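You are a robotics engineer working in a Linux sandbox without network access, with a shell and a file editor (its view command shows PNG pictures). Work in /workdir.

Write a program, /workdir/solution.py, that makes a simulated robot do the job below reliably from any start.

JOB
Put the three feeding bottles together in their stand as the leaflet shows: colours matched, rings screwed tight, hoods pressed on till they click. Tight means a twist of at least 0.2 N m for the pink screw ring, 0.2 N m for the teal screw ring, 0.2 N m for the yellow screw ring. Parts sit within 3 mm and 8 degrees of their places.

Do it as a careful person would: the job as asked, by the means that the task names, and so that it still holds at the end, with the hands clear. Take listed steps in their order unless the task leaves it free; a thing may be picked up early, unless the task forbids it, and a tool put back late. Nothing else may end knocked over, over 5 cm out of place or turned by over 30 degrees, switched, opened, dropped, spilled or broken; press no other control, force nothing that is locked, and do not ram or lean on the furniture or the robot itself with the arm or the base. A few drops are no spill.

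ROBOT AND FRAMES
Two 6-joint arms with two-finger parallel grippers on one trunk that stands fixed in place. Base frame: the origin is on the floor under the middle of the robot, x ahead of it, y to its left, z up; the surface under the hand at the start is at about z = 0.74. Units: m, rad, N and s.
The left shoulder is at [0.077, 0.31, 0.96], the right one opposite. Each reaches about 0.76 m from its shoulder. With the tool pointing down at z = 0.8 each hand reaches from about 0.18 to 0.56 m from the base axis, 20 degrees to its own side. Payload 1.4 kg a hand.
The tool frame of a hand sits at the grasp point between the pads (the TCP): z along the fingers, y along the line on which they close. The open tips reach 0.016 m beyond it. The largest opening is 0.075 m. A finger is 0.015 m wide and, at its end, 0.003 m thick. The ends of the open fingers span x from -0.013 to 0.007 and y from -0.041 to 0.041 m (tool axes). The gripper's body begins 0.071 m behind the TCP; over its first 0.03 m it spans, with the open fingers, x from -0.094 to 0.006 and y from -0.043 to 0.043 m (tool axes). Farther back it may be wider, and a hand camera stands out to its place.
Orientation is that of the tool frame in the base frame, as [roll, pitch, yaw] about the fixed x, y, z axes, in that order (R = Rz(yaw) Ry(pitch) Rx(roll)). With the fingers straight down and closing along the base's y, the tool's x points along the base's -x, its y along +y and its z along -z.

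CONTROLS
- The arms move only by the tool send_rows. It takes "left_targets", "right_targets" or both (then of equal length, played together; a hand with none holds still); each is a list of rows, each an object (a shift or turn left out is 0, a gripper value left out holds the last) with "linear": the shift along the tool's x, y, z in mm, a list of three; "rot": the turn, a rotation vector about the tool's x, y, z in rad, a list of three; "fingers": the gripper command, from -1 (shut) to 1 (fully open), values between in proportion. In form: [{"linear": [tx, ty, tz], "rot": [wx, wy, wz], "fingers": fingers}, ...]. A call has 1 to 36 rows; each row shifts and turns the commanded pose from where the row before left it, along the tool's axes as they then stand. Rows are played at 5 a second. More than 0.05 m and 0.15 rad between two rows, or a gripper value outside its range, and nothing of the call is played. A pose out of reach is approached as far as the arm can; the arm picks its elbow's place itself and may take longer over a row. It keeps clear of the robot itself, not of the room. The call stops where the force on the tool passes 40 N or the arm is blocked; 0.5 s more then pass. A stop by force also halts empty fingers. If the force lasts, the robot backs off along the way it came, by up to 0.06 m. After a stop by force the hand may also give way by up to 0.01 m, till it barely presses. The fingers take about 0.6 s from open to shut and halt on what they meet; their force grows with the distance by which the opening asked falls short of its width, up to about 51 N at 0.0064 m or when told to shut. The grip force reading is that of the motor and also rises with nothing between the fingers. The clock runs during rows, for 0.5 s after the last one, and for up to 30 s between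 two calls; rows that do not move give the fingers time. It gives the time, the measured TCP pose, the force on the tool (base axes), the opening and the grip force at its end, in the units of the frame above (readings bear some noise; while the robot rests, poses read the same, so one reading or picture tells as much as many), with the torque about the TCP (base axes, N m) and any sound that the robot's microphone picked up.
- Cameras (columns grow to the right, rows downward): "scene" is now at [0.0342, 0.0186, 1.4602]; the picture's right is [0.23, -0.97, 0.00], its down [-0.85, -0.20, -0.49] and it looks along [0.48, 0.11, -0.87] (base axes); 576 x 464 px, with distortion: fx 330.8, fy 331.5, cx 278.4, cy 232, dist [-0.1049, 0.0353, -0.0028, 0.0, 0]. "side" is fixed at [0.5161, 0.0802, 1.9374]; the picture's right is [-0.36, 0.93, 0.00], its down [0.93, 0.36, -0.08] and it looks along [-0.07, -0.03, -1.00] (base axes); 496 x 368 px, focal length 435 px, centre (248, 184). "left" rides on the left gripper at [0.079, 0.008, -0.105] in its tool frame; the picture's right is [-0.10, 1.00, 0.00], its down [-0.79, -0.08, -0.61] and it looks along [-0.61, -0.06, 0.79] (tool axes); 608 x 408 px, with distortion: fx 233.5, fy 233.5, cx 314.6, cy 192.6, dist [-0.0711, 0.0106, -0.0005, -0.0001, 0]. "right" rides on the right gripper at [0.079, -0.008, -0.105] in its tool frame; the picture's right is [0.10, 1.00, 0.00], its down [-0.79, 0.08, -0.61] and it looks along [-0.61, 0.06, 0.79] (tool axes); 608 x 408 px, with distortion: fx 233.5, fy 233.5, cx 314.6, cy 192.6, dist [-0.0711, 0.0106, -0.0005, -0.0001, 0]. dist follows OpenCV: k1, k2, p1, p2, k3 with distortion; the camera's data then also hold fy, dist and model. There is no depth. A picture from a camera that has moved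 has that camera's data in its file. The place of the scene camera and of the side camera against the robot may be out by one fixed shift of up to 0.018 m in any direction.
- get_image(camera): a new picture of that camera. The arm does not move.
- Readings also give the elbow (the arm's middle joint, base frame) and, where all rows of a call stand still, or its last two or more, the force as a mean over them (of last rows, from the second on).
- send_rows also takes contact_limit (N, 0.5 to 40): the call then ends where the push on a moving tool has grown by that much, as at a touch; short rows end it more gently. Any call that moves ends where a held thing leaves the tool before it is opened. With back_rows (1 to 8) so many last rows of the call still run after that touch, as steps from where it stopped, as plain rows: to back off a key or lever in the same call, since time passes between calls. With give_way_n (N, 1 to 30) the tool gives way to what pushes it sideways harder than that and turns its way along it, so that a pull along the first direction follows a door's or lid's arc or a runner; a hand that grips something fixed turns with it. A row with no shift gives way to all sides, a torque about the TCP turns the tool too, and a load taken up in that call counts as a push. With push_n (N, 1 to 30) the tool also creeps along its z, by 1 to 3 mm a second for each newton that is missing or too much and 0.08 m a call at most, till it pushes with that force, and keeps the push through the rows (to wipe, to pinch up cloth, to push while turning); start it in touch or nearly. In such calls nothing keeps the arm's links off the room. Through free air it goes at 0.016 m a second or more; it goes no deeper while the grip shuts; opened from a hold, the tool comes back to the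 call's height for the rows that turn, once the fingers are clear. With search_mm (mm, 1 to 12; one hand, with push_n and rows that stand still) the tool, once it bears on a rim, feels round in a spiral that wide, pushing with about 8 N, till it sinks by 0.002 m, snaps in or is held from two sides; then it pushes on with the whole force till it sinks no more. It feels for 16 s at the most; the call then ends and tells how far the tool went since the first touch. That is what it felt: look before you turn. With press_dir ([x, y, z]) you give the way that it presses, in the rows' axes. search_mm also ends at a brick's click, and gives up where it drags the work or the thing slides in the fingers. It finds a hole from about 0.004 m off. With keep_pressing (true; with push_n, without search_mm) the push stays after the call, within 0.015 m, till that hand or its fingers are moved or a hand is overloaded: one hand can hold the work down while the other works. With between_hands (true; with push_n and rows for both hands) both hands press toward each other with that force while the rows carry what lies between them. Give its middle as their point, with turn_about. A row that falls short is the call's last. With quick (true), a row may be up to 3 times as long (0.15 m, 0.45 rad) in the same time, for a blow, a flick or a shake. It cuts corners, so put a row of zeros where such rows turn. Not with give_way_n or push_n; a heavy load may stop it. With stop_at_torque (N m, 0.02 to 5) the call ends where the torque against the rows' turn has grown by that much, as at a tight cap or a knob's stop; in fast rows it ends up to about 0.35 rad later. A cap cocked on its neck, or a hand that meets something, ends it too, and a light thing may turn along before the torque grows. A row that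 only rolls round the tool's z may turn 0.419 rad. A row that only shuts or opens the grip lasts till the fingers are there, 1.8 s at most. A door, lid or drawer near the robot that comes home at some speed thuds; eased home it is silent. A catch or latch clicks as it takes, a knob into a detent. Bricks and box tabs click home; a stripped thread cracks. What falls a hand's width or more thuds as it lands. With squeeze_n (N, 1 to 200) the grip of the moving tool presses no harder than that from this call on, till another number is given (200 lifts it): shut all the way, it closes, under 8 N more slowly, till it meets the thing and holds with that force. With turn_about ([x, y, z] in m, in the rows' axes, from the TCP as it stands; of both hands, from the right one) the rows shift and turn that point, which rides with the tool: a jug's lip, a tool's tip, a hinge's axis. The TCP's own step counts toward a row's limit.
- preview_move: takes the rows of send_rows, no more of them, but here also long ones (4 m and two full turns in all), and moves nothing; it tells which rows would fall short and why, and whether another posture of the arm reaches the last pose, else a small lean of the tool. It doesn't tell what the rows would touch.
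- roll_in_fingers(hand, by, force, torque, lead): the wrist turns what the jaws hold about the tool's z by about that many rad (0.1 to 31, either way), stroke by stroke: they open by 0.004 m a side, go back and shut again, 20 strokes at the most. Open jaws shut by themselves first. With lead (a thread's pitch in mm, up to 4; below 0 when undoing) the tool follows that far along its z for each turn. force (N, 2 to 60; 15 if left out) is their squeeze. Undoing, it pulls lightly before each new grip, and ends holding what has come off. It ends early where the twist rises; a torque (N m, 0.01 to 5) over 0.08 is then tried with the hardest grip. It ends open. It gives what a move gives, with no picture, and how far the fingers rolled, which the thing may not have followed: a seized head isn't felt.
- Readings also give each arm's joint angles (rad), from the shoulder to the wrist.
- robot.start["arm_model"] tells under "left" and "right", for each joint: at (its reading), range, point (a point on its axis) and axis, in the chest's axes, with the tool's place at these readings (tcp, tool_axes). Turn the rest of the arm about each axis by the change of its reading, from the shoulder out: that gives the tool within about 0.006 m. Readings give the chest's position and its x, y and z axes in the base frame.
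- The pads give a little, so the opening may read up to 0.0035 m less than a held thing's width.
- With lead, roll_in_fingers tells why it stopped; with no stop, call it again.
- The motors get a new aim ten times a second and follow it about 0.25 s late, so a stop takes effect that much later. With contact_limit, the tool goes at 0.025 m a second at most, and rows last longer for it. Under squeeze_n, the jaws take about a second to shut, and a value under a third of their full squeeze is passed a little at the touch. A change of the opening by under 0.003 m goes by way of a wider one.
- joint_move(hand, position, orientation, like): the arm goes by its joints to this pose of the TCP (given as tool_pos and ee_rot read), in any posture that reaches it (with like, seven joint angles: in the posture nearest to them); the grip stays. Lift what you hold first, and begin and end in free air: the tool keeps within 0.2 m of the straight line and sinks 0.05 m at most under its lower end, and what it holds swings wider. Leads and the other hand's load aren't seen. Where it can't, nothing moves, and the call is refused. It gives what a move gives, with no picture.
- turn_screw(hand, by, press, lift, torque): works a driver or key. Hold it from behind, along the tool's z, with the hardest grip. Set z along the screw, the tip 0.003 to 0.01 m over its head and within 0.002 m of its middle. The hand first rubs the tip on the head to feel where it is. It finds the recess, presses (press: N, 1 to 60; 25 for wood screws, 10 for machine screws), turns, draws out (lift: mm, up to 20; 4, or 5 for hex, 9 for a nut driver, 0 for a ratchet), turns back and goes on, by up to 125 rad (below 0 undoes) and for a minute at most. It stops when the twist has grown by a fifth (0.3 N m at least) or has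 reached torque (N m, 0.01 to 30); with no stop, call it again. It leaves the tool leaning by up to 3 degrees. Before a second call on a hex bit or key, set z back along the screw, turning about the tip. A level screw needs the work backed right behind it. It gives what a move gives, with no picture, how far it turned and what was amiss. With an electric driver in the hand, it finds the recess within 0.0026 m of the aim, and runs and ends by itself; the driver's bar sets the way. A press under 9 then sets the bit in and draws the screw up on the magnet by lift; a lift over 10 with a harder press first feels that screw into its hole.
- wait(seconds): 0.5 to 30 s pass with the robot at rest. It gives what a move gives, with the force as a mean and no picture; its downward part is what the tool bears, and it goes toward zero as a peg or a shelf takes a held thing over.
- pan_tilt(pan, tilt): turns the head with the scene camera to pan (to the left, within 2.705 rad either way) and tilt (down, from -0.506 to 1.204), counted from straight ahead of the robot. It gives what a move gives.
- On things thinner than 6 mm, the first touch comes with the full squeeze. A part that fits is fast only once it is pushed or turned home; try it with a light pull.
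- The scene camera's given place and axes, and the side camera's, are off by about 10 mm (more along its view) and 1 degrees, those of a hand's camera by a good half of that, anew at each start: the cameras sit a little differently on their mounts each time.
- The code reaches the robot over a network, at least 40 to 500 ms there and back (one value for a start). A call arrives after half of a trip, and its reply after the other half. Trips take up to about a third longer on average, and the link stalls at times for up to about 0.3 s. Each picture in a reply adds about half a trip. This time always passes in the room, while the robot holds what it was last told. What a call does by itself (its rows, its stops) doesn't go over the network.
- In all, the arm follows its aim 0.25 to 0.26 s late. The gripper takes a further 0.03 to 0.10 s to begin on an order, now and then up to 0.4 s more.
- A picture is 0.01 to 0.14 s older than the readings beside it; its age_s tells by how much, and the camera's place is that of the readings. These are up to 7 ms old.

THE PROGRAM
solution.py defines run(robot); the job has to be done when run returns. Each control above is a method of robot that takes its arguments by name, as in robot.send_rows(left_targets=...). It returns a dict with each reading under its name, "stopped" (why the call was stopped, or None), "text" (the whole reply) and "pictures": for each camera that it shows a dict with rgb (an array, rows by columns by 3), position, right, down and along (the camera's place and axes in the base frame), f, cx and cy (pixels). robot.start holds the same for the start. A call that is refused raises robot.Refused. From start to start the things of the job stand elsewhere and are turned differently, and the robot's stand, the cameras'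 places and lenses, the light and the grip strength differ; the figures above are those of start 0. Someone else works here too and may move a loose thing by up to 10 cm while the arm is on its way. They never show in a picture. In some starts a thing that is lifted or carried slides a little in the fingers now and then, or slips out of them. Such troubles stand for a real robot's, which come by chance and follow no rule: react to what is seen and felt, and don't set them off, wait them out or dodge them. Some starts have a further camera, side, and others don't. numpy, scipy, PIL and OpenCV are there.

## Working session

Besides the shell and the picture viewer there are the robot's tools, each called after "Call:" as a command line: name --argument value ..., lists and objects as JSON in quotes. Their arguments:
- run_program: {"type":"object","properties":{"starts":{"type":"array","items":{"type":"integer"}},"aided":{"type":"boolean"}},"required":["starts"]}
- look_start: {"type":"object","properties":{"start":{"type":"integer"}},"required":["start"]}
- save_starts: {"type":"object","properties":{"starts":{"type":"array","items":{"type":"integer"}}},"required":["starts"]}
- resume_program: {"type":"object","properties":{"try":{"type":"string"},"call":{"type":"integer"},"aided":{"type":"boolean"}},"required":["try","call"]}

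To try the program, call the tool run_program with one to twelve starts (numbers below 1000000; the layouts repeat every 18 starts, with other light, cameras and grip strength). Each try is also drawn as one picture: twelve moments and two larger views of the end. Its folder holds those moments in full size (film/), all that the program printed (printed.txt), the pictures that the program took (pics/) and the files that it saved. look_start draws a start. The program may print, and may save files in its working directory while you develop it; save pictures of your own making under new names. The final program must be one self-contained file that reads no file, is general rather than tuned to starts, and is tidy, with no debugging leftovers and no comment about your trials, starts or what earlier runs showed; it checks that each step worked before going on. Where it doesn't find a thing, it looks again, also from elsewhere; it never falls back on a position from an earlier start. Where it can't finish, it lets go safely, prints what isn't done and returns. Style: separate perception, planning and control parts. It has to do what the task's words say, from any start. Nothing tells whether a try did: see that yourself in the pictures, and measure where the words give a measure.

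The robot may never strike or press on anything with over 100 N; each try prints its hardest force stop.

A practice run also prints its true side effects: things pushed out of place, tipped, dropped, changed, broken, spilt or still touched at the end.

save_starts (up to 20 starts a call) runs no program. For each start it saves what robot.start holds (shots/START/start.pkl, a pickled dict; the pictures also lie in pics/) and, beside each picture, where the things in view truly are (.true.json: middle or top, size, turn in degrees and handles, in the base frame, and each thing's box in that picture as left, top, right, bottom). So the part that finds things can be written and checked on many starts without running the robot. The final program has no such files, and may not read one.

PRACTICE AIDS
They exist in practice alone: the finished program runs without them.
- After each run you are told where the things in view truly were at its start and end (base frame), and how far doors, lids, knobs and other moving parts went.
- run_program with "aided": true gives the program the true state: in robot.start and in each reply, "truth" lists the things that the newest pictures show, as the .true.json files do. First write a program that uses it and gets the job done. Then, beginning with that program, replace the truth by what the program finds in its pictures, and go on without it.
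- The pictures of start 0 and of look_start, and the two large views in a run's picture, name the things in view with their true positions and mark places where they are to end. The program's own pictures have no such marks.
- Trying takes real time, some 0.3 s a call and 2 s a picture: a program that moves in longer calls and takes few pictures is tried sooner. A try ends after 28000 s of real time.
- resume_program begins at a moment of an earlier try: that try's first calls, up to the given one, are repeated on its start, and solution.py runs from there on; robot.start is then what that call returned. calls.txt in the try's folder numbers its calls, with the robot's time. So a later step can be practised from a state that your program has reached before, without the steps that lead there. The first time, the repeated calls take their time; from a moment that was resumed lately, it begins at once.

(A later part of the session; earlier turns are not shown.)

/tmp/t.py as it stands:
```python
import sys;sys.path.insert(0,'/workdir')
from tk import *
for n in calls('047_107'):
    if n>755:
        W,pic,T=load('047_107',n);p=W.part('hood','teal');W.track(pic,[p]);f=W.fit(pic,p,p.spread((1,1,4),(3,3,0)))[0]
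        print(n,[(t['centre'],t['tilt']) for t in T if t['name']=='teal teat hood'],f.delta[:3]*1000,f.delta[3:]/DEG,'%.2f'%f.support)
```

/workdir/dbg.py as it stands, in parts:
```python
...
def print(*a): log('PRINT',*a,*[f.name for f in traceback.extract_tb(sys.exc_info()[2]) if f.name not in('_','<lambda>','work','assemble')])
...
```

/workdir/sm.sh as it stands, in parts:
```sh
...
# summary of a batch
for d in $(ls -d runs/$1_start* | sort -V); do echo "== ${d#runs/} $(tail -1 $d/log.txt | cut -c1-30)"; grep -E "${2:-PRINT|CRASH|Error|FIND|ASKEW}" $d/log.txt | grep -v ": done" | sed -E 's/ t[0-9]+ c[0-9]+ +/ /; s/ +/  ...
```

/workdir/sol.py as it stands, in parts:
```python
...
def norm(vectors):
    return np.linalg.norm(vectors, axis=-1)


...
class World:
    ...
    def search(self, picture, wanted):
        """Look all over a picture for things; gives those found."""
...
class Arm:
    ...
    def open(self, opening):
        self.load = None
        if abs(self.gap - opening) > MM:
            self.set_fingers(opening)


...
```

```bash
cd /workdir; cat > t60.py <<'EOF'
# teat placements: error of the believed offset, felt heights
import re,glob,numpy as np
np.set_printoptions(precision=1,suppress=True,linewidth=200)
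V=lambda s:np.array(s.split(),float)
R=[]
for f in sorted(glob.glob('runs/04[3-9]_*/log.txt')+glob.glob('runs/05*/log.txt')):
    cur=None
    for l in open(f):
        m=re.search(r' put \[(.*?)\] tilt (\d+) \w+ bottle \[(.*?)\].*true \[(.*?)\]',l)
        if m: cur=dict(g=V(m[1]),tilt=int(m[2]),b=V(m[3]),bt=V(m[4]),ev=[],n=l.split()[0]);continue
        if cur is None: continue
        m=re.search(r'look (left|right)',l)
        if m: cur['h']=m[1]
        m=re.search(r'(settle \d+|glide) \[(.*?)\] F \[(.*?)\] white teat \[(.*?)\].*true \[(.*?)\] y\S+ t(\d+)',l)
        if m: cur['ev'].append((m[1][0],V(m[2]),V(m[3]),V(m[4]),V(m[5]),int(m[6])))
        if 'put done' in l or 'PRINT' in l:
            if cur['ev'] and cur['ev'][0][0]=='s' and len(cur['ev'])>1:
                s,g=cur['ev'][:2];base=np.array([77,310 if cur['h']=='left' else -310]);u=cur['bt'][:2]-base;u/=np.linalg.norm(u);v=np.array([-u[1],u[0]])
                off=s[4]-cur['bt']-(0,0,84+15);err=off-s[1];offg=g[4]-cur['bt']-(0,0,84)
                R.append((f.split('/')[1],cur['n'],cur['h'],cur['tilt'],np.array([err[:2]@u,err[:2]@v,err[2]]),np.array([g[1][:2]@u,g[1][:2]@v]),g[1][2]+1,offg[2],g[5],g[2][2],len(cur['ev'])))
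            cur=None
E=np.array([r[4] for r in R]);print(len(R),E.mean(0),E.std(0),np.corrcoef(E.T));D=np.array([r[5] for r in R]);print('drift',D.mean(0),D.std(0))
print('h down',np.percentile([r[6] for r in R if r[7]<4],[0,10,50,90,97,100]))
for r in R:
    if r[6]>3.5 or r[7]>3.5 or r[8]>5 or np.hypot(*r[4][:2])>3: print(r[:4],'err',r[4],'miss',r[5],'h %.1f true %.0f t%d Fz %.1f n%d'%r[6:])
EOF
python3 t60.py
```

```text
85 [0.3 0.1 0.8] [3.  1.  1.8] [[1.  0.5 0.1]
 [0.5 1.  0. ]
 [0.1 0.  1. ]]
drift [ 1.6 -0.1] [2.6 0.5]
h down [-1.1 -0.5  0.7  2.4  3.   3.2]
('047_start103', '355', 'left', 41) err [-0.7  0.4  0.2] miss [4.7 0.2] h 8.3 true 9 t1 Fz 2.1 n5
('047_start103', '385', 'right', 41) err [-2.4  0.9  0.2] miss [ 5.6 -0.2] h 8.1 true 9 t1 Fz 1.5 n5
('047_start104', '330', 'right', 41) err [0.2 0.4 0.2] miss [ 5.1 -0. ] h 7.8 true 9 t1 Fz 3.4 n5
('047_start104', '360', 'right', 33) err [-0.1  0.5  2. ] miss [6.4 0.3] h 12.2 true 14 t13 Fz 4.5 n15
('047_start104', '394', 'right', 33) err [1.4 1.1 1.2] miss [7.7 0.3] h 13.4 true 15 t13 Fz 5.2 n15
('047_start104', '424', 'right', 33) err [ 2.2 -1.   3.6] miss [ 9.5 -2.2] h 13.8 true 18 t22 Fz 5.0 n15
('047_start104', '452', 'right', 43) err [8.6 2.4 1.3] miss [ 9.2 -0.9] h 15.9 true 18 t23 Fz 4.4 n15
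('047_start104', '473', 'right', 44) err [ 7.9  3.1 -0.1] miss [ 8.2 -0.2] h 16.6 true 18 t23 Fz 3.7 n15
('047_start104', '501', 'right', 42) err [8.1 1.2 0.9] miss [ 6.5 -0.7] h 16.2 true 18 t23 Fz 4.7 n15
('047_start104', '531', 'right', 52) err [13.8  2.6  3.9] miss [ 6.2 -1.1] h 13.9 true 19 t36 Fz 3.1 n15
('047_start104', '557', 'right', 57) err [14.2  3.1  4.8] miss [ 6.3 -0.8] h 13.9 true 19 t36 Fz 2.9 n15
('047_start105', '390', 'left', 12) err [ 1.4 -1.   0.6] miss [1.6 0. ] h 6.4 true 8 t5 Fz 4.9 n2
('047_start106', '384', 'right', 44) err [-3.5  0.7 -0.1] miss [1.1 0.2] h 5.8 true 6 t3 Fz 0.2 n2
('047_start107', '326', 'left', 7) err [ 1.4 -0.1  1.3] miss [0.8 0.2] h 0.8 true 2 t7 Fz 1.1 n2
('047_start91', '304', 'left', 12) err [ 0.6 -0.5  0.1] miss [ 1.9 -0.7] h 8.8 true 9 t1 Fz 2.7 n5
('047_start91', '338', 'right', 28) err [-1.9  0.3  0.6] miss [ 1.6 -0.3] h 6.0 true 7 t5 Fz 1.6 n2
('047_start91', '400', 'left', 6) err [0.2 0.6 0.7] miss [1.3 1.4] h 8.0 true 8 t1 Fz 3.6 n8
('047_start92', '311', 'left', 29) err [-0.6 -0.6 -0.5] miss [ 5.9 -0.2] h 7.3 true 8 t7 Fz 2.5 n14
('047_start94', '351', 'right', 17) err [-0.5  0.6  0.8] miss [ 3.4 -0.4] h 7.2 true 8 t1 Fz 5.3 n15
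('047_start94', '374', 'right', 17) err [-0.7  2.5  0.2] miss [2.4 0.3] h 7.1 true 9 t0 Fz 3.3 n8
('047_start98', '429', 'left', 17) err [ 0.1 -0.1  1. ] miss [-0.6 -0.6] h 8.2 true 10 t1 Fz 2.6 n8
('047_start98', '471', 'left', 29) err [ 2.1  0.4 -1.2] miss [ 2.  -0.8] h 3.2 true 2 t6 Fz 1.3 n2
('047_start98', '565', 'left', 17) err [-0.2 -0.6  1.6] miss [ 1.1 -0.3] h 4.4 true 6 t7 Fz 0.5 n2
('049_start115', '327', 'left', 29) err [-0.1 -1.2  0.3] miss [3.3 0. ] h 5.9 true 7 t5 Fz 2.4 n2
('049_start115', '355', 'left', 29) err [ 0.8 -0.8  1. ] miss [3.9 0.4] h 3.0 true 4 t15 Fz 2.4 n2
('049_start115', '383', 'right', 41) err [ 1.1 -1.3  1.5] miss [ 3.6 -0.7] h 3.7 true 4 t0 Fz 0.5 n2
('049_start115', '410', 'left', 53) err [-2.2 -1.2 13.3] miss [-1.9  0.5] h -1.5 true 11 t12 Fz 1.2 n2
('049_start116', '378', 'right', 41) err [ 1.3 -1.3  1. ] miss [ 3.7 -0.3] h 8.4 true 9 t1 Fz 3.4 n15
('049_start117', '407', 'left', 17) err [ 0.3 -0.3  1. ] miss [1.4 0.2] h 6.1 true 8 t0 Fz 1.5 n2
('049_start117', '434', 'right', 42) err [-2.4  1.2  0.5] miss [ 1.4 -0.1] h 5.6 true 5 t1 Fz 1.3 n2
('049_start118', '330', 'left', 30) err [-0.1 -0.6  0.3] miss [3.6 0.6] h 5.6 true 6 t8 Fz 1.6 n2
('049_start119', '292', 'left', 6) err [-4.7 -0.9  0.5] miss [-0.9  0.4] h 6.3 true 7 t13 Fz 5.6 n2
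('049_start119', '347', 'right', 47) err [-0.4 -0.8  0. ] miss [ 3.8 -0.4] h 7.7 true 8 t1 Fz 1.8 n5
('049_start120', '311', 'right', 43) err [ 0.4 -0.5  0.5] miss [3.7 0.2] h 6.4 true 7 t8 Fz 1.9 n2
('049_start120', '339', 'right', 41) err [-0.5  1.   6.4] miss [-0.5  0.3] h 0.0 true 6 t1 Fz 1.5 n2
('049_start120', '386', 'left', 17) err [-7.1 -1.9  3.8] miss [ 1.  -0.4] h 3.0 true 7 t12 Fz 1.5 n2
('049_start121', '357', 'left', 18) err [ 0.4 -0.9  0. ] miss [1.6 0.6] h 7.1 true 7 t1 Fz 3.8 n5
('049_start122', '317', 'right', 41) err [ 2.3 -1.3  0.1] miss [ 1.7 -0.2] h 10.4 true 10 t0 Fz -0.2 n5
('049_start122', '352', 'right', 24) err [ 0.2  1.2 -0.1] miss [ 4.2 -0.6] h 7.9 true 9 t2 Fz 3.8 n15
('049_start122', '381', 'right', 24) err [ 2.1 -0.4 -0.4] miss [ 0.8 -0.6] h 2.5 true 2 t7 Fz 2.3 n2
('049_start123', '292', 'right', 23) err [-0.   0.8 -0.6] miss [ 2.2 -0.1] h 8.0 true 8 t1 Fz 3.7 n5
('049_start125', '331', 'left', 12) err [-0.1  0.1  0.4] miss [1.5 0.1] h 5.2 true 6 t6 Fz 4.8 n2
```

```bash
cd /workdir; cat > t61.py <<'EOF'
import re,glob,numpy as np
import matplotlib;matplotlib.use('Agg');import matplotlib.pyplot as plt
EOF
python3 t61.py 2>&1 | tail -1; cat > t61.py <<'EOF'
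import re,glob,numpy as np,cv2
np.set_printoptions(precision=1,suppress=True,linewidth=200)
V=lambda s:np.array(s.split(),float)
R=[]
for f in sorted(glob.glob('runs/04[0-9]_*/log.txt')+glob.glob('runs/05*/log.txt')):
    cur=None
    for l in open(f):
        m=re.search(r' put \[(.*?)\] tilt (\d+) \w+ bottle \[(.*?)\].*true \[(.*?)\]',l)
        if m: cur=dict(g=V(m[1]),tilt=int(m[2]),b=V(m[3]),bt=V(m[4]),ev=[],n=l.split()[0]);continue
        if cur is None: continue
        m=re.search(r'look (left|right)',l)
        if m: cur['h']=m[1]
        m=re.search(r'(settle \d+|glide) \[(.*?)\] F \[(.*?)\] white teat \[(.*?)\].*true \[(.*?)\] y\S+ t(\d+)',l)
        if m: cur['ev'].append((m[1],V(m[2]),V(m[3]),V(m[4]),V(m[5]),int(m[6])))
        if 'put done' in l or 'PRINT' in l:
            k=0
            for s,g in zip(cur['ev'],cur['ev'][1:]):
              if s[0][0]=='s' and g[0][0]=='g':
                base=np.array([77,310 if cur['h']=='left' else -310]);u=cur['bt'][:2]-base;d=np.linalg.norm(u);u/=d;v=np.array([-u[1],u[0]]);A=np.array([[*u,0],[*v,0],[0,0,1]])
                if s[5]<4: R.append((f.split('/')[1][:3]+'_'+f.split('/')[1][9:],cur['n'],cur['h'][0],cur['tilt'],int(d),k,A@(s[4]-cur['bt']-(0,0,84)),A@(g[3]-s[3]),A@(g[4]-cur['bt']-(0,0,84)),g[1][2]+1,g[5],s[0]))
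                k+=1
            cur=None
ok=np.array([r[8][2]<4 for r in R]);S=np.array([r[6] for r in R]);D=np.array([r[7] for r in R]);dist=np.array([r[4] for r in R])
print(len(R),ok.mean())
for lo in range(-5,5):
    m=(S[:,0]>=lo-.5)&(S[:,0]<lo+.5)&(abs(S[:,1])<1.8);print('u',lo,m.sum(),ok[m].sum(),'| near',(m&(dist<480)).sum(),ok[m&(dist<480)].sum(),'far',(m&(dist>=480)).sum(),ok[m&(dist>=480)].sum())
for lo in range(200,750,50):
    m=(dist>=lo)&(dist<lo+50)
    if m.any(): print('d',lo,m.sum(),ok[m].sum(),'drift ok',D[m&ok].mean(0),D[m&ok].std(0),'caught',D[m&~ok].mean(0))
for r in R:
    if r[0]>'047' and (r[5]>0 or r[8][2]>=4): print(*r[:9],'h%.1f t%d %s'%r[9:])
EOF
python3 t61.py 2>/dev/null
```

```text
ModuleNotFoundError: No module named 'matplotlib'
95 0.5157894736842106
u -5 2 1 | near 1 0 far 1 1
u -4 2 1 | near 0 0 far 2 1
u -3 6 2 | near 5 2 far 1 0
u -2 11 5 | near 2 1 far 9 4
u -1 25 20 | near 11 8 far 14 12
u 0 22 13 | near 11 8 far 11 5
u 1 8 5 | near 3 2 far 5 3
u 2 5 2 | near 1 0 far 4 2
u 3 5 0 | near 2 0 far 3 0
u 4 0 0 | near 0 0 far 0 0
d 250 1 1 drift ok [ -0.   -0.9 -15.9] [0. 0. 0.] caught [nan nan nan]
d 300 2 1 drift ok [  1.9   0.1 -14.9] [0. 0. 0.] caught [ 3.9  2.2 -9.1]
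d 350 11 7 drift ok [ -0.    0.1 -14.3] [0.6 0.5 1. ] caught [ 2.9  0.4 -8.2]
d 400 12 6 drift ok [  0.9  -0.2 -14.7] [0.6 0.7 1. ] caught [ 2.   0.6 -7.6]
d 450 23 8 drift ok [ -0.2  -0.1 -15. ] [1.  0.5 0.9] caught [ 2.  -0.3 -7.9]
d 500 17 13 drift ok [  0.1  -0.2 -14.4] [0.9 0.4 1.7] caught [  2.3  -0.1 -10.7]
d 550 20 8 drift ok [ -0.6   0.1 -14.4] [0.7 0.3 1.7] caught [ 2.8 -0.  -7.7]
d 600 8 4 drift ok [  1.8   0.1 -13.5] [1.4 0.3 2.5] caught [ 3.4  0.2 -8.7]
d 650 1 1 drift ok [ -0.6   0.  -12.4] [0. 0. 0.] caught [nan nan nan]
047_103 355 l 41 437 0 [-1.  -0.1 15. ] [ 5.1  0.7 -6.3] [4.  0.5 9. ] h8.3 t1 settle 3
047_103 355 l 41 437 1 [-3.1  0.6 15. ] [  1.1   0.5 -14.3] [-2.1  0.7  0. ] h0.5 t1 settle 3
047_103 385 r 41 613 0 [-2.1  0.7 15. ] [ 5.3 -0.1 -6.6] [3.5 0.7 9. ] h8.1 t1 settle 3
047_103 385 r 41 613 1 [-4.9  0.7 14. ] [  3.5   0.1 -11.4] [-0.7  0.7  2. ] h2.2 t2 settle 4
047_104 330 r 41 579 0 [ 2.2  0.6 18. ] [ 3.  -0.1 -9.9] [5.  0.4 9. ] h7.8 t1 settle 4
047_104 330 r 41 579 1 [-2.1  0.8 15. ] [ -0.3  -0.1 -15. ] [-2.1  0.8  1. ] h0.2 t2 settle 1
047_105 390 l 12 382 0 [ 2.  -0.9 16. ] [ 1.1 -0.1 -9. ] [ 4.  -0.9  8. ] h6.4 t5 settle 1
047_106 384 r 44 585 0 [-3.6  0.4 15. ] [ 1.2  0.5 -9.2] [-2.8 -0.2  6. ] h5.8 t3 settle 3
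047_91 304 l 12 452 0 [ 2.5 -1.3 19. ] [  0.1   0.  -10. ] [ 2.5 -1.3  9. ] h8.8 t1 settle 4
047_91 304 l 12 452 1 [-2.9 -0.9 15. ] [  2.    0.1 -14.7] [-0.7 -1.3  1. ] h1.2 t1 settle 4
047_91 338 r 28 562 0 [-2.2  0.5 17. ] [  1.7  -0.5 -10.4] [-0.8  0.6  7. ] h6.0 t5 settle 6
047_91 400 l 6 432 0 [ 0.  0. 16.] [ 1.3  2.  -7.3] [1. 1. 8.] h8.0 t1 settle 1
047_91 400 l 6 432 1 [-3.  -0.1 14. ] [ 0.4 -0.3 -6.5] [-4.  -0.1  8. ] h7.1 t8 settle 4
047_92 311 l 29 382 0 [-1. -1. 13.] [ 6.3  0.2 -6.1] [7.  0.2 8. ] h7.3 t7 settle 1
047_92 311 l 29 382 2 [ 1.1 -2.  16. ] [ 5.1  1.1 -8.3] [ 7.  -0.8  8. ] h7.4 t7 settle 1
047_94 351 r 17 479 0 [-0.6  0.8 16. ] [ 3.6 -0.6 -7.9] [3.6 0.2 8. ] h7.2 t1 settle 3
047_94 351 r 17 479 1 [-2.  1. 17.] [ 5.6 -0.1 -7.2] [ 3.6  0.2 10. ] h8.5 t2 settle 3
047_94 351 r 17 479 2 [-0.2 -1.4 17. ] [ 1.3 -0.2 -9.1] [ 1.2 -1.6  8. ] h7.2 t0 settle 1
047_94 351 r 17 479 3 [-0.2  3.6 15. ] [ 1.5 -0.8 -6.3] [ 2.6  3.2 10. ] h8.5 t1 settle 1
047_94 351 r 17 479 4 [ 3.  1. 16.] [ 0.6 -0.1 -7.6] [3. 1. 9.] h7.7 t1 settle 1
047_94 374 r 17 480 0 [-1.  3. 16.] [ 2.6 -0.1 -8.6] [2.4 1.8 9. ] h7.1 t0 settle 1
047_94 374 r 17 480 1 [-2.6  1.8 16. ] [ 3.9 -0.  -6.7] [ 1.6  1.2 10. ] h7.9 t1 settle 1
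047_94 374 r 17 480 2 [-0.8 -0.6 16. ] [  0.6   0.4 -13.8] [-0.8 -0.6  3. ] h2.1 t1 settle 1
047_98 429 l 17 476 1 [-2.9 -1.3 15. ] [-0.4 -0.5 -6. ] [-3.9 -1.4 10. ] h7.4 t3 settle 4
047_98 429 l 17 476 2 [-1.8 -2.2 17. ] [ -2.   -0.8 -10.2] [-4.7 -3.5  7. ] h5.4 t9 settle 3
049_115 327 l 29 521 0 [ 1.1 -0.9 15. ] [ 2.3 -0.3 -8.7] [ 5.1 -0.5  7. ] h5.9 t5 settle 6
049_115 355 l 29 543 0 [ 0.  0. 17.] [  4.8  -0.4 -13. ] [ 7.9 -1.5  4. ] h3.0 t15 settle 4
049_115 383 r 41 599 0 [ 0.3 -1.4 17. ] [  4.3  -0.5 -11.6] [ 3.9 -1.3  4. ] h3.7 t0 settle 4
049_116 378 r 41 576 0 [ 1.7 -1.1 16. ] [ 3.4 -0.6 -6.5] [ 4.7 -2.   9. ] h8.4 t1 settle 4
049_116 378 r 41 576 1 [-1.9 -1.1 17. ] [ 5.9 -0.1 -5.8] [ 3.9 -1.4 10. ] h9.2 t1 settle 3
049_116 378 r 41 576 2 [-0.  -3.6 14. ] [ 4.2 -0.3 -4.6] [ 4.4 -4.2 10. ] h9.4 t1 settle 4
049_116 378 r 41 576 3 [-0.5  2.8 14. ] [ 5.6  0.3 -3.7] [ 5.3  2.5 10. ] h9.6 t1 settle 4
049_116 378 r 41 576 4 [ 3.  -0.9 16. ] [ 2.3  0.2 -6.6] [ 5.3 -1.1  9. ] h8.7 t0 settle 1
049_117 407 l 17 491 0 [ 0.  0. 16.] [ 1.7 -0.1 -8.7] [1.  0.1 8. ] h6.1 t0 settle 1
049_117 434 r 42 574 0 [-2.2  0.2 14. ] [ 1.2  0.8 -7.8] [-0.8  0.5  5. ] h5.6 t1 settle 4
049_118 330 l 30 309 0 [-0.3 -2.2 15. ] [ 3.9  2.2 -9.1] [4.1 0.3 6. ] h5.6 t8 settle 5
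049_119 292 l 6 374 0 [-5. -1. 16.] [-0.7  0.5 -9.3] [-8. -1.  7.] h6.3 t13 settle 2
049_119 347 r 47 635 0 [-0.2 -1.4 14. ] [ 3.5  0.1 -6.1] [ 3.4 -1.1  8. ] h7.7 t1 settle 2
049_119 347 r 47 635 1 [-2.2 -0.5 17. ] [  1.1   0.5 -12.8] [-1.4  0.2  4. ] h3.4 t0 settle 3
049_120 311 r 43 617 0 [ 0.6 -0.8 16. ] [ 3.6  0.4 -9.2] [5.  0.1 7. ] h6.4 t8 settle 5
049_120 339 r 41 525 0 [-0.   1.4 22. ] [ -0.9   0.  -15.7] [-1.5  1.4  6. ] h0.0 t1 settle 2
049_121 357 l 18 443 0 [ 1.1 -0.8 14. ] [ 0.9  0.5 -6.8] [ 2.1 -0.7  7. ] h7.1 t1 settle 1
049_121 357 l 18 443 1 [-2.8 -1.4 15. ] [ 2.9  0.3 -9.2] [-2.8 -1.4  6. ] h5.8 t16 settle 1
049_122 317 r 41 579 0 [ 2.7 -1.6 18. ] [ 1.4  0.1 -7.4] [ 4.1 -1.7 10. ] h10.4 t0 settle 7
049_122 317 r 41 579 1 [-1.4  0.1 15. ] [-0.1  0.  -9.4] [-2.2 -0.6  6. ] h5.3 t4 settle 4
049_122 352 r 24 492 0 [ 0.5  2.2 14. ] [ 4.  -1.4 -6.1] [4.9 1.2 9. ] h7.9 t2 settle 4
049_122 352 r 24 492 2 [ 0.3 -2.8 17. ] [ 1.7  0.  -9.2] [ 1.7 -2.7  8. ] h7.2 t2 settle 4
049_122 352 r 24 492 3 [-0.1  1.4 18. ] [ 4.  -0.5 -9.3] [4.2 0.4 8. ] h7.6 t1 settle 5
049_122 352 r 24 492 4 [ 3.4  1.1 14. ] [ 1.8  0.  -6.2] [ 6.4 -0.1  9. ] h7.5 t6 settle 1
049_123 292 r 23 524 0 [-0.7  0.7 13. ] [ 2.9  0.  -5.5] [2.1 0.8 8. ] h8.0 t1 settle 3
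049_123 292 r 23 524 1 [-2.1  0.6 15. ] [  0.9  -0.6 -13. ] [-1.5  1.4  2. ] h2.8 t1 settle 2
049_125 331 l 12 425 0 [ 0.  0. 15.] [ 1.6  0.3 -9.3] [3.  0.2 6. ] h5.2 t6 settle 1
```

```bash
cd /workdir; ls -t exp*.py x*.py 2>/dev/null | head; for f in $(ls -t exp*.py | head -2); do echo "== $f"; cat $f | cut -c1-220; done; grep -h -o "PRINT.*slipped out" runs/0[34]*/log.txt | sed 's/.*: //' | awk '{print $3}' | sort | uniq -c; grep -l "slipped out" runs/04*/log.txt | tr '\n' ' '; ls -d runs/04*/tk | wc -l; sed -n 322,343p src/b_see.py
```

```text
x4.py
x3.py
x2.py
x1.py
      3 blue
      1 collar
      3 hood
      1 ring
     10 straw
      2 teat
      1 yellow
runs/046_start81/log.txt runs/046_start87/log.txt runs/046_start89/log.txt runs/047_start106/log.txt runs/047_start92/log.txt runs/047_start97/log.txt runs/047_start98/log.txt runs/049_start117/log.txt 48
def best_shift(picture, own, others, reach, spread=np.inf):
    """Slide patches over the colour classes: the best shift, the pixels explained, and their share."""
    window = Window(picture, own, reach + 3)
    own_depth, other_depth = window.depth(own), window.depth(others)
    inside = np.isfinite(own_depth)
    open_view = window.cut(picture.valid) & (other_depth > np.median([patch.depth for patch in own]))
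    core = (slice(reach, -reach),) * 2
    score = 0
    for colour in sorted({patch.colour for patch in own}):
        taken = grow(window.mask([patch for patch in others if patch.colour == colour]), 1)
        evidence = (2 * window.cut(picture.classes[colour]) - 1) * (open_view & ~taken)
        template = inside & (window.depth([patch for patch in own if patch.colour == colour]) == own_depth)
        score = score + cv2.matchTemplate(evidence, template[core].astype(np.float32), cv2.TM_CCORR)
        if colour == own[0].colour:
            band = grow(inside, 3) & ~grow(inside, 1)
            score -= cv2.matchTemplate(np.maximum(evidence, 0), band[core].astype(np.float32), cv2.TM_CCORR)
    area = max(inside[core].sum(), 1)
    steps = np.arange(-reach, reach + 1)
    row, column = np.unravel_index(np.argmax(score - 0.01 * area * (steps**2 + steps[:, None] ** 2) / spread**2),
                                   score.shape)
    return np.array([steps[column], steps[row]], float), score[row, column], score[row, column] / area
ls: cannot access 'exp*.py': No such file or directory
```

```bash
cd /workdir; for k in "ring 65" "hood 95"; do set -- $k; sed -e "s/white teat/\\\\w+ $1/; s/(0,0,84)/(0,0,$2)/g; s/r\[8\]\[2\]<4/r[8][2]<3.5/; s/if r\[0\]>'047'/if 0/" t61.py > /tmp/t.py; echo $k; python3 /tmp/t.py 2>/dev/null | grep -v "^d "; done; grep -E "(hood|teat|ring) \[.*true \[[-0-9 ]+ 7[4-8][0-9]\] y\S+ t(4[5-9]|[5-9][0-9]|1[0-9][0-9])" runs/0[34]*/log.txt | grep -E "found|pick" | sed -E 's/runs.//; s/.log.txt//; s/ t[0-9]+ c[0-9]+ +/ /; s/ +/ /g' | cut -c1-170 | tail -50
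```

```text
ring 65
81 0.49382716049382713
u -5 0 0 | near 0 0 far 0 0
u -4 1 1 | near 0 0 far 1 1
u -3 4 1 | near 1 1 far 3 0
u -2 8 6 | near 7 5 far 1 1
u -1 14 11 | near 10 10 far 4 1
u 0 23 13 | near 14 7 far 9 6
u 1 16 8 | near 10 5 far 6 3
u 2 2 0 | near 1 0 far 1 0
u 3 1 0 | near 1 0 far 0 0
u 4 0 0 | near 0 0 far 0 0
hood 95
26 1.0
u -5 0 0 | near 0 0 far 0 0
u -4 0 0 | near 0 0 far 0 0
u -3 0 0 | near 0 0 far 0 0
u -2 1 1 | near 0 0 far 1 1
u -1 1 1 | near 1 1 far 0 0
u 0 4 4 | near 4 4 far 0 0
u 1 8 8 | near 7 7 far 1 1
u 2 7 7 | near 4 4 far 3 3
u 3 4 4 | near 4 4 far 0 0
u 4 0 0 | near 0 0 far 0 0
035_start5:20 found pink hood [585.3 104.5 766. ] y0 t0 true [546 93 766] y-96 t0 pink collar [574. 219.5 772.6] y104 t4 true [551 202 767] y99 t0 blue straw [ 608.6 -122
035_start5:24 found white teat [ 551.5 -307.8 759.6] y0 t0 true [ 531 -283 760] y89 t0 blue straw [ 417.4 -247. 755.7] y113 t72 true [ 406 -225 757] y105 t76 blue straw [
035_start6:20 found white teat [288.8 45.8 759.6] y0 t0 true [502 -59 760] y-107 t0 yellow hood [523. 14.6 766. ] y0 t0 - blue straw [490.9 101. 754. ] y-143 t77 true [48
036_start38:291 found yellow ring [ 326.2 -382.4 749.7] y0 t0 - pink collar [321.5 244.1 755.1] y135 t60 true [318 245 755] y-45 t61
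036_start39:20 found blue straw [481.6 49.6 753.9] y165 t76 true [494 54 753] y161 t76 yellow hood [409.4 -39.8 770. ] y0 t0 - yellow bottle [252.3 375.8 801.5] y0 t0 tru
036_start47:24 found yellow hood [409.3 -82.1 770. ] y0 t0 - blue straw [ 543.2 -135.4 753.9] y-97 t72 true [ 556 -140 755] y-103 t73
036_start52:20 found blue straw [641. 19.2 753.9] y82 t79 true [634 26 753] y86 t76 yellow bottle [385.2 144.9 801.5] y0 t1 true [379 149 802] y-67 t0 blue straw [ 672.5 
039_start60:20 found yellow hood [505.8 26.3 766. ] y0 t0 - yellow bottle [547.1 321.8 801.5] y0 t0 true [558 311 802] y-94 t0 blue straw [472.3 112.1 754.1] y-147 t81 tr
039_start62:20 found yellow hood [649.8 62.4 766. ] y0 t0 - yellow bottle [445.7 269.6 801.5] y0 t0 true [448 270 802] y164 t0 blue straw [ 720. -318.8 754.1] y26 t78 tru
046_start80:20 found yellow hood [655.6 52.6 766. ] y0 t0 - blue straw [ 682.6 -221.7 758. ] y74 t78 true [ 681 -210 756] y73 t81 yellow bottle [453.4 260.7 801.5] y0 t0 
046_start82:20 found yellow hood [343.3 371.2 766. ] y0 t0 - blue straw [488.8 35. 753.6] y152 t83 true [477 32 758] y150 t86
046_start88:20 found yellow hood [ 574.1 -184.9 770. ] y0 t0 - yellow bottle [386.6 153.2 801.5] y0 t0 true [379 149 802] y-67 t0 blue straw [ 625.8 -464.2 754.3] y71 t78
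046_start89:20 found yellow hood [384. -14.2 766. ] y0 t0 - blue straw [ 667.3 -218.4 754.3] y162 t76 true [ 675 -212 753] y164 t76 yellow bottle [366.9 176.3 801.5] y0 t
047_start103:20 found teal ring [348.5 116.6 749.7] y0 t0 true [343 117 750] y-93 t0 teal hood [ 735.6 -238.5 766. ] y0 t0 - blue straw [605. 125. 754.5] y-41 t80 true [5
047_start107:20 found blue straw [ 679.3 -208.1 754.2] y159 t77 true [ 675 -212 753] y164 t76 yellow hood [394.6 -5.9 766. ] y0 t0 - pink collar [ 513.5 -244.7 770.8] y17
047_start94:24 found teal hood [ 700.7 -213.9 766. ] y0 t0 - blue straw [610. -76.2 754.6] y1 t80 true [618 -80 753] y-1 t76
047_start99:24 found yellow hood [ 785. -300.1 766. ] y0 t0 - blue straw [ 748.1 -202.1 754.1] y156 t78 true [ 742 -203 753] y161 t76
049_start114:20 found yellow bottle [562.8 307.6 801.5] y0 t0 true [558 312 802] y-94 t0 yellow hood [518. 12.4 766. ] y0 t0 - blue straw [485.5 99. 754.1] y-146 t79 true
049_start125:20 found yellow hood [390.7 -15.7 766. ] y0 t0 - yellow bottle [374.2 175. 801.5] y0 t0 true [370 178 802] y159 t0 blue straw [ 675.9 -221. 754.3] y160 t77 t
```

```bash
cd /workdir; for f in x4.py x3.py; do echo "== $f"; cat $f | cut -c1-220; done; for f in $(grep -l -E "(hood|teat|ring) slipped out" runs/0[34]*/log.txt); do echo == $f; grep -A40 -m1 -E "(hood|teat|ring) slipped out" $f | grep -E "PRINT|pick|found" | sed -E 's/ t[0-9]+ c[0-9]+ +/ /; s/ +/ /g' | cut -c1-150 | head -5; done; cat ed.py
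```

```text
== x4.py
def _run(robot):
    j=Job(robot);j.link.heard_click=False;j.catches=Counter()
    try: j.make_click(j.world.part('hood','teal'))
    except Trouble as t: print(t)
    j.work();j.finish()
== x3.py
def _run(robot):
    J=Job(robot);W=J.world;J.survey()
    for p in W.parts:
        if not p.known or p.kind in('bottle','collar'): continue
        c=p.colour if p.colour in COLOURS else 'teal';J.hemmed_in={p};k=J.route(p,c).best_pick()
        if k.hand and k.site.seat_tilt>0 and k.site.cost<3 and norm((p.position-ARM_BASE[k.hand])[:2])<.64: continue
        log('HARD',desc(p),'%.0f'%k.cost)
        for i in range(5):
            with open('st/%d.pkl'%_S['n'],'wb') as f: _P(f).dump(J)
            if _S['n']>230: return
            try:
                if p.misses>1 or not p.known: J.find([p])
                a=J.holder(p) or J.pick(p,c);J.set_down(a,J.route(p,c).best_goal(a.hand,a.site)[0]);J.inspect(a,p);log('OK',desc(p));break
            except Trouble as e: print(e)
== runs/036_start38/log.txt
762 PRINT The ring of the pink bottle: the pink ring slipped out of the fingers
768 found pink ring [706.6 652.4 749.8] y0 t180 true [460 297 880] y-85 t17
770 found pink ring [646.3 519.8 749.7] y0 t0 true [460 297 880] y-85 t17
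778 found pink ring [729.5 807.6 749.7] y0 t0 true [460 297 880] y-85 t17
781 found pink ring [748.2 529.1 749.7] y0 t0 true [460 297 880] y-85 t17
== runs/036_start51/log.txt
376 PRINT The teat of the pink bottle: the white teat slipped out of the fingers
383 found white teat [621.5 822.4 753.1] y-54 t109 true [459 176 892] y-50 t0
396 found white teat [658.5 829.1 753.2] y-80 t113 true [459 176 892] y-50 t0
404 PRINT The teat of the pink bottle: the white teat is not where it was
410 found white teat [304.4 173.6 759.6] y0 t0 true [459 176 892] y-50 t0
== runs/039_start63/log.txt
1097 PRINT The hood of the yellow bottle: the yellow hood slipped out of the fingers set_down hover go travel follow send _check_load
1100 found yellow hood [721.4 -84.1 766.2] y165 t95 -
1107 found yellow hood [711.9 -88.3 776.8] y-20 t26 -
1110 MOVED vent straw [562 -1 841] t0 [558 4 842] t3 pick open set_fingers
1110 MOVED teat [563 -1 892] t0 [556 7 893] t3 pick open set_fingers
== runs/046_start81/log.txt
218 PRINT the yellow hood slipped out of the fingers _run set_down hover go travel follow send _check_load
253 PRINT the yellow hood is not where it was _run pick
== runs/047_start92/log.txt
376 PRINT The teat of the yellow bottle: the white teat slipped out of the fingers set_down hover go travel follow send _check_load
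381 found white teat [530.1 24.2 759.6] y0 t0 true [535 32 760] y154 t0
388 pick right white teat [529. 24.2 759.6] y0 t0 true [535 32 760] y154 t0 site 1 cost 13.1 tilt 42 incl 0 [ 28. 62. -27. 24. 30. -38.]
408 pick left white teat [311.7 247. 759.3] y-7 t1 true [315 254 760] y146 t0 site 0 cost -0.7 tilt 11 incl 0 [-11. 19. 50. 12. -5. 26.]
436 pick right yellow ring [ 312.9 -344.4 749.8] y0 t0 - site 0 cost 0.4 tilt 29 incl 0 [ 3. 22. 48. 18. -30. 85.]
== runs/049_start117/log.txt
1030 PRINT The hood of the yellow bottle: the yellow hood slipped out of the fingers set_down hover go travel follow send _check_load
1033 found yellow hood [ 638.2 -403.9 773.8] y-123 t18 -
1046 pick right yellow hood [ 643.2 -408.1 768.7] y-122 t8 - site 0 cost -0.9 tilt 49 incl 2 [ -8. 57. -4. -10. -11. 13.]
1067 PRINT The hood of the yellow bottle: done
1071 PRINT The handles of the pink bottle: done
def sub(f,*pairs):
    f='/workdir/src/'+f if '/' not in f else f
    s=open(f).read()
    for a,b in zip(pairs[::2],pairs[1::2]):
        assert s.count(a)==1,(s.count(a),a)
        s=s.replace(a,b)
    open(f,'w').write(s)
def between(f,a,b,new):
    f='/workdir/src/'+f
    s=open(f).read();assert s.count(a)==1,(s.count(a),a);i=s.index(a);j=s.index(b,i+1) if b else len(s)
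    open(f,'w').write(s[:i]+new+s[j:])
```

Call:
save_starts --starts '[137,139]'

```text
shots/137: start.pkl, pics/000_scene.true.json, pics/000_right.true.json, pics/000_left.true.json, pics/000_side.true.json
shots/139: start.pkl, pics/000_scene.true.json, pics/000_right.true.json, pics/000_left.true.json, pics/000_side.true.json
```

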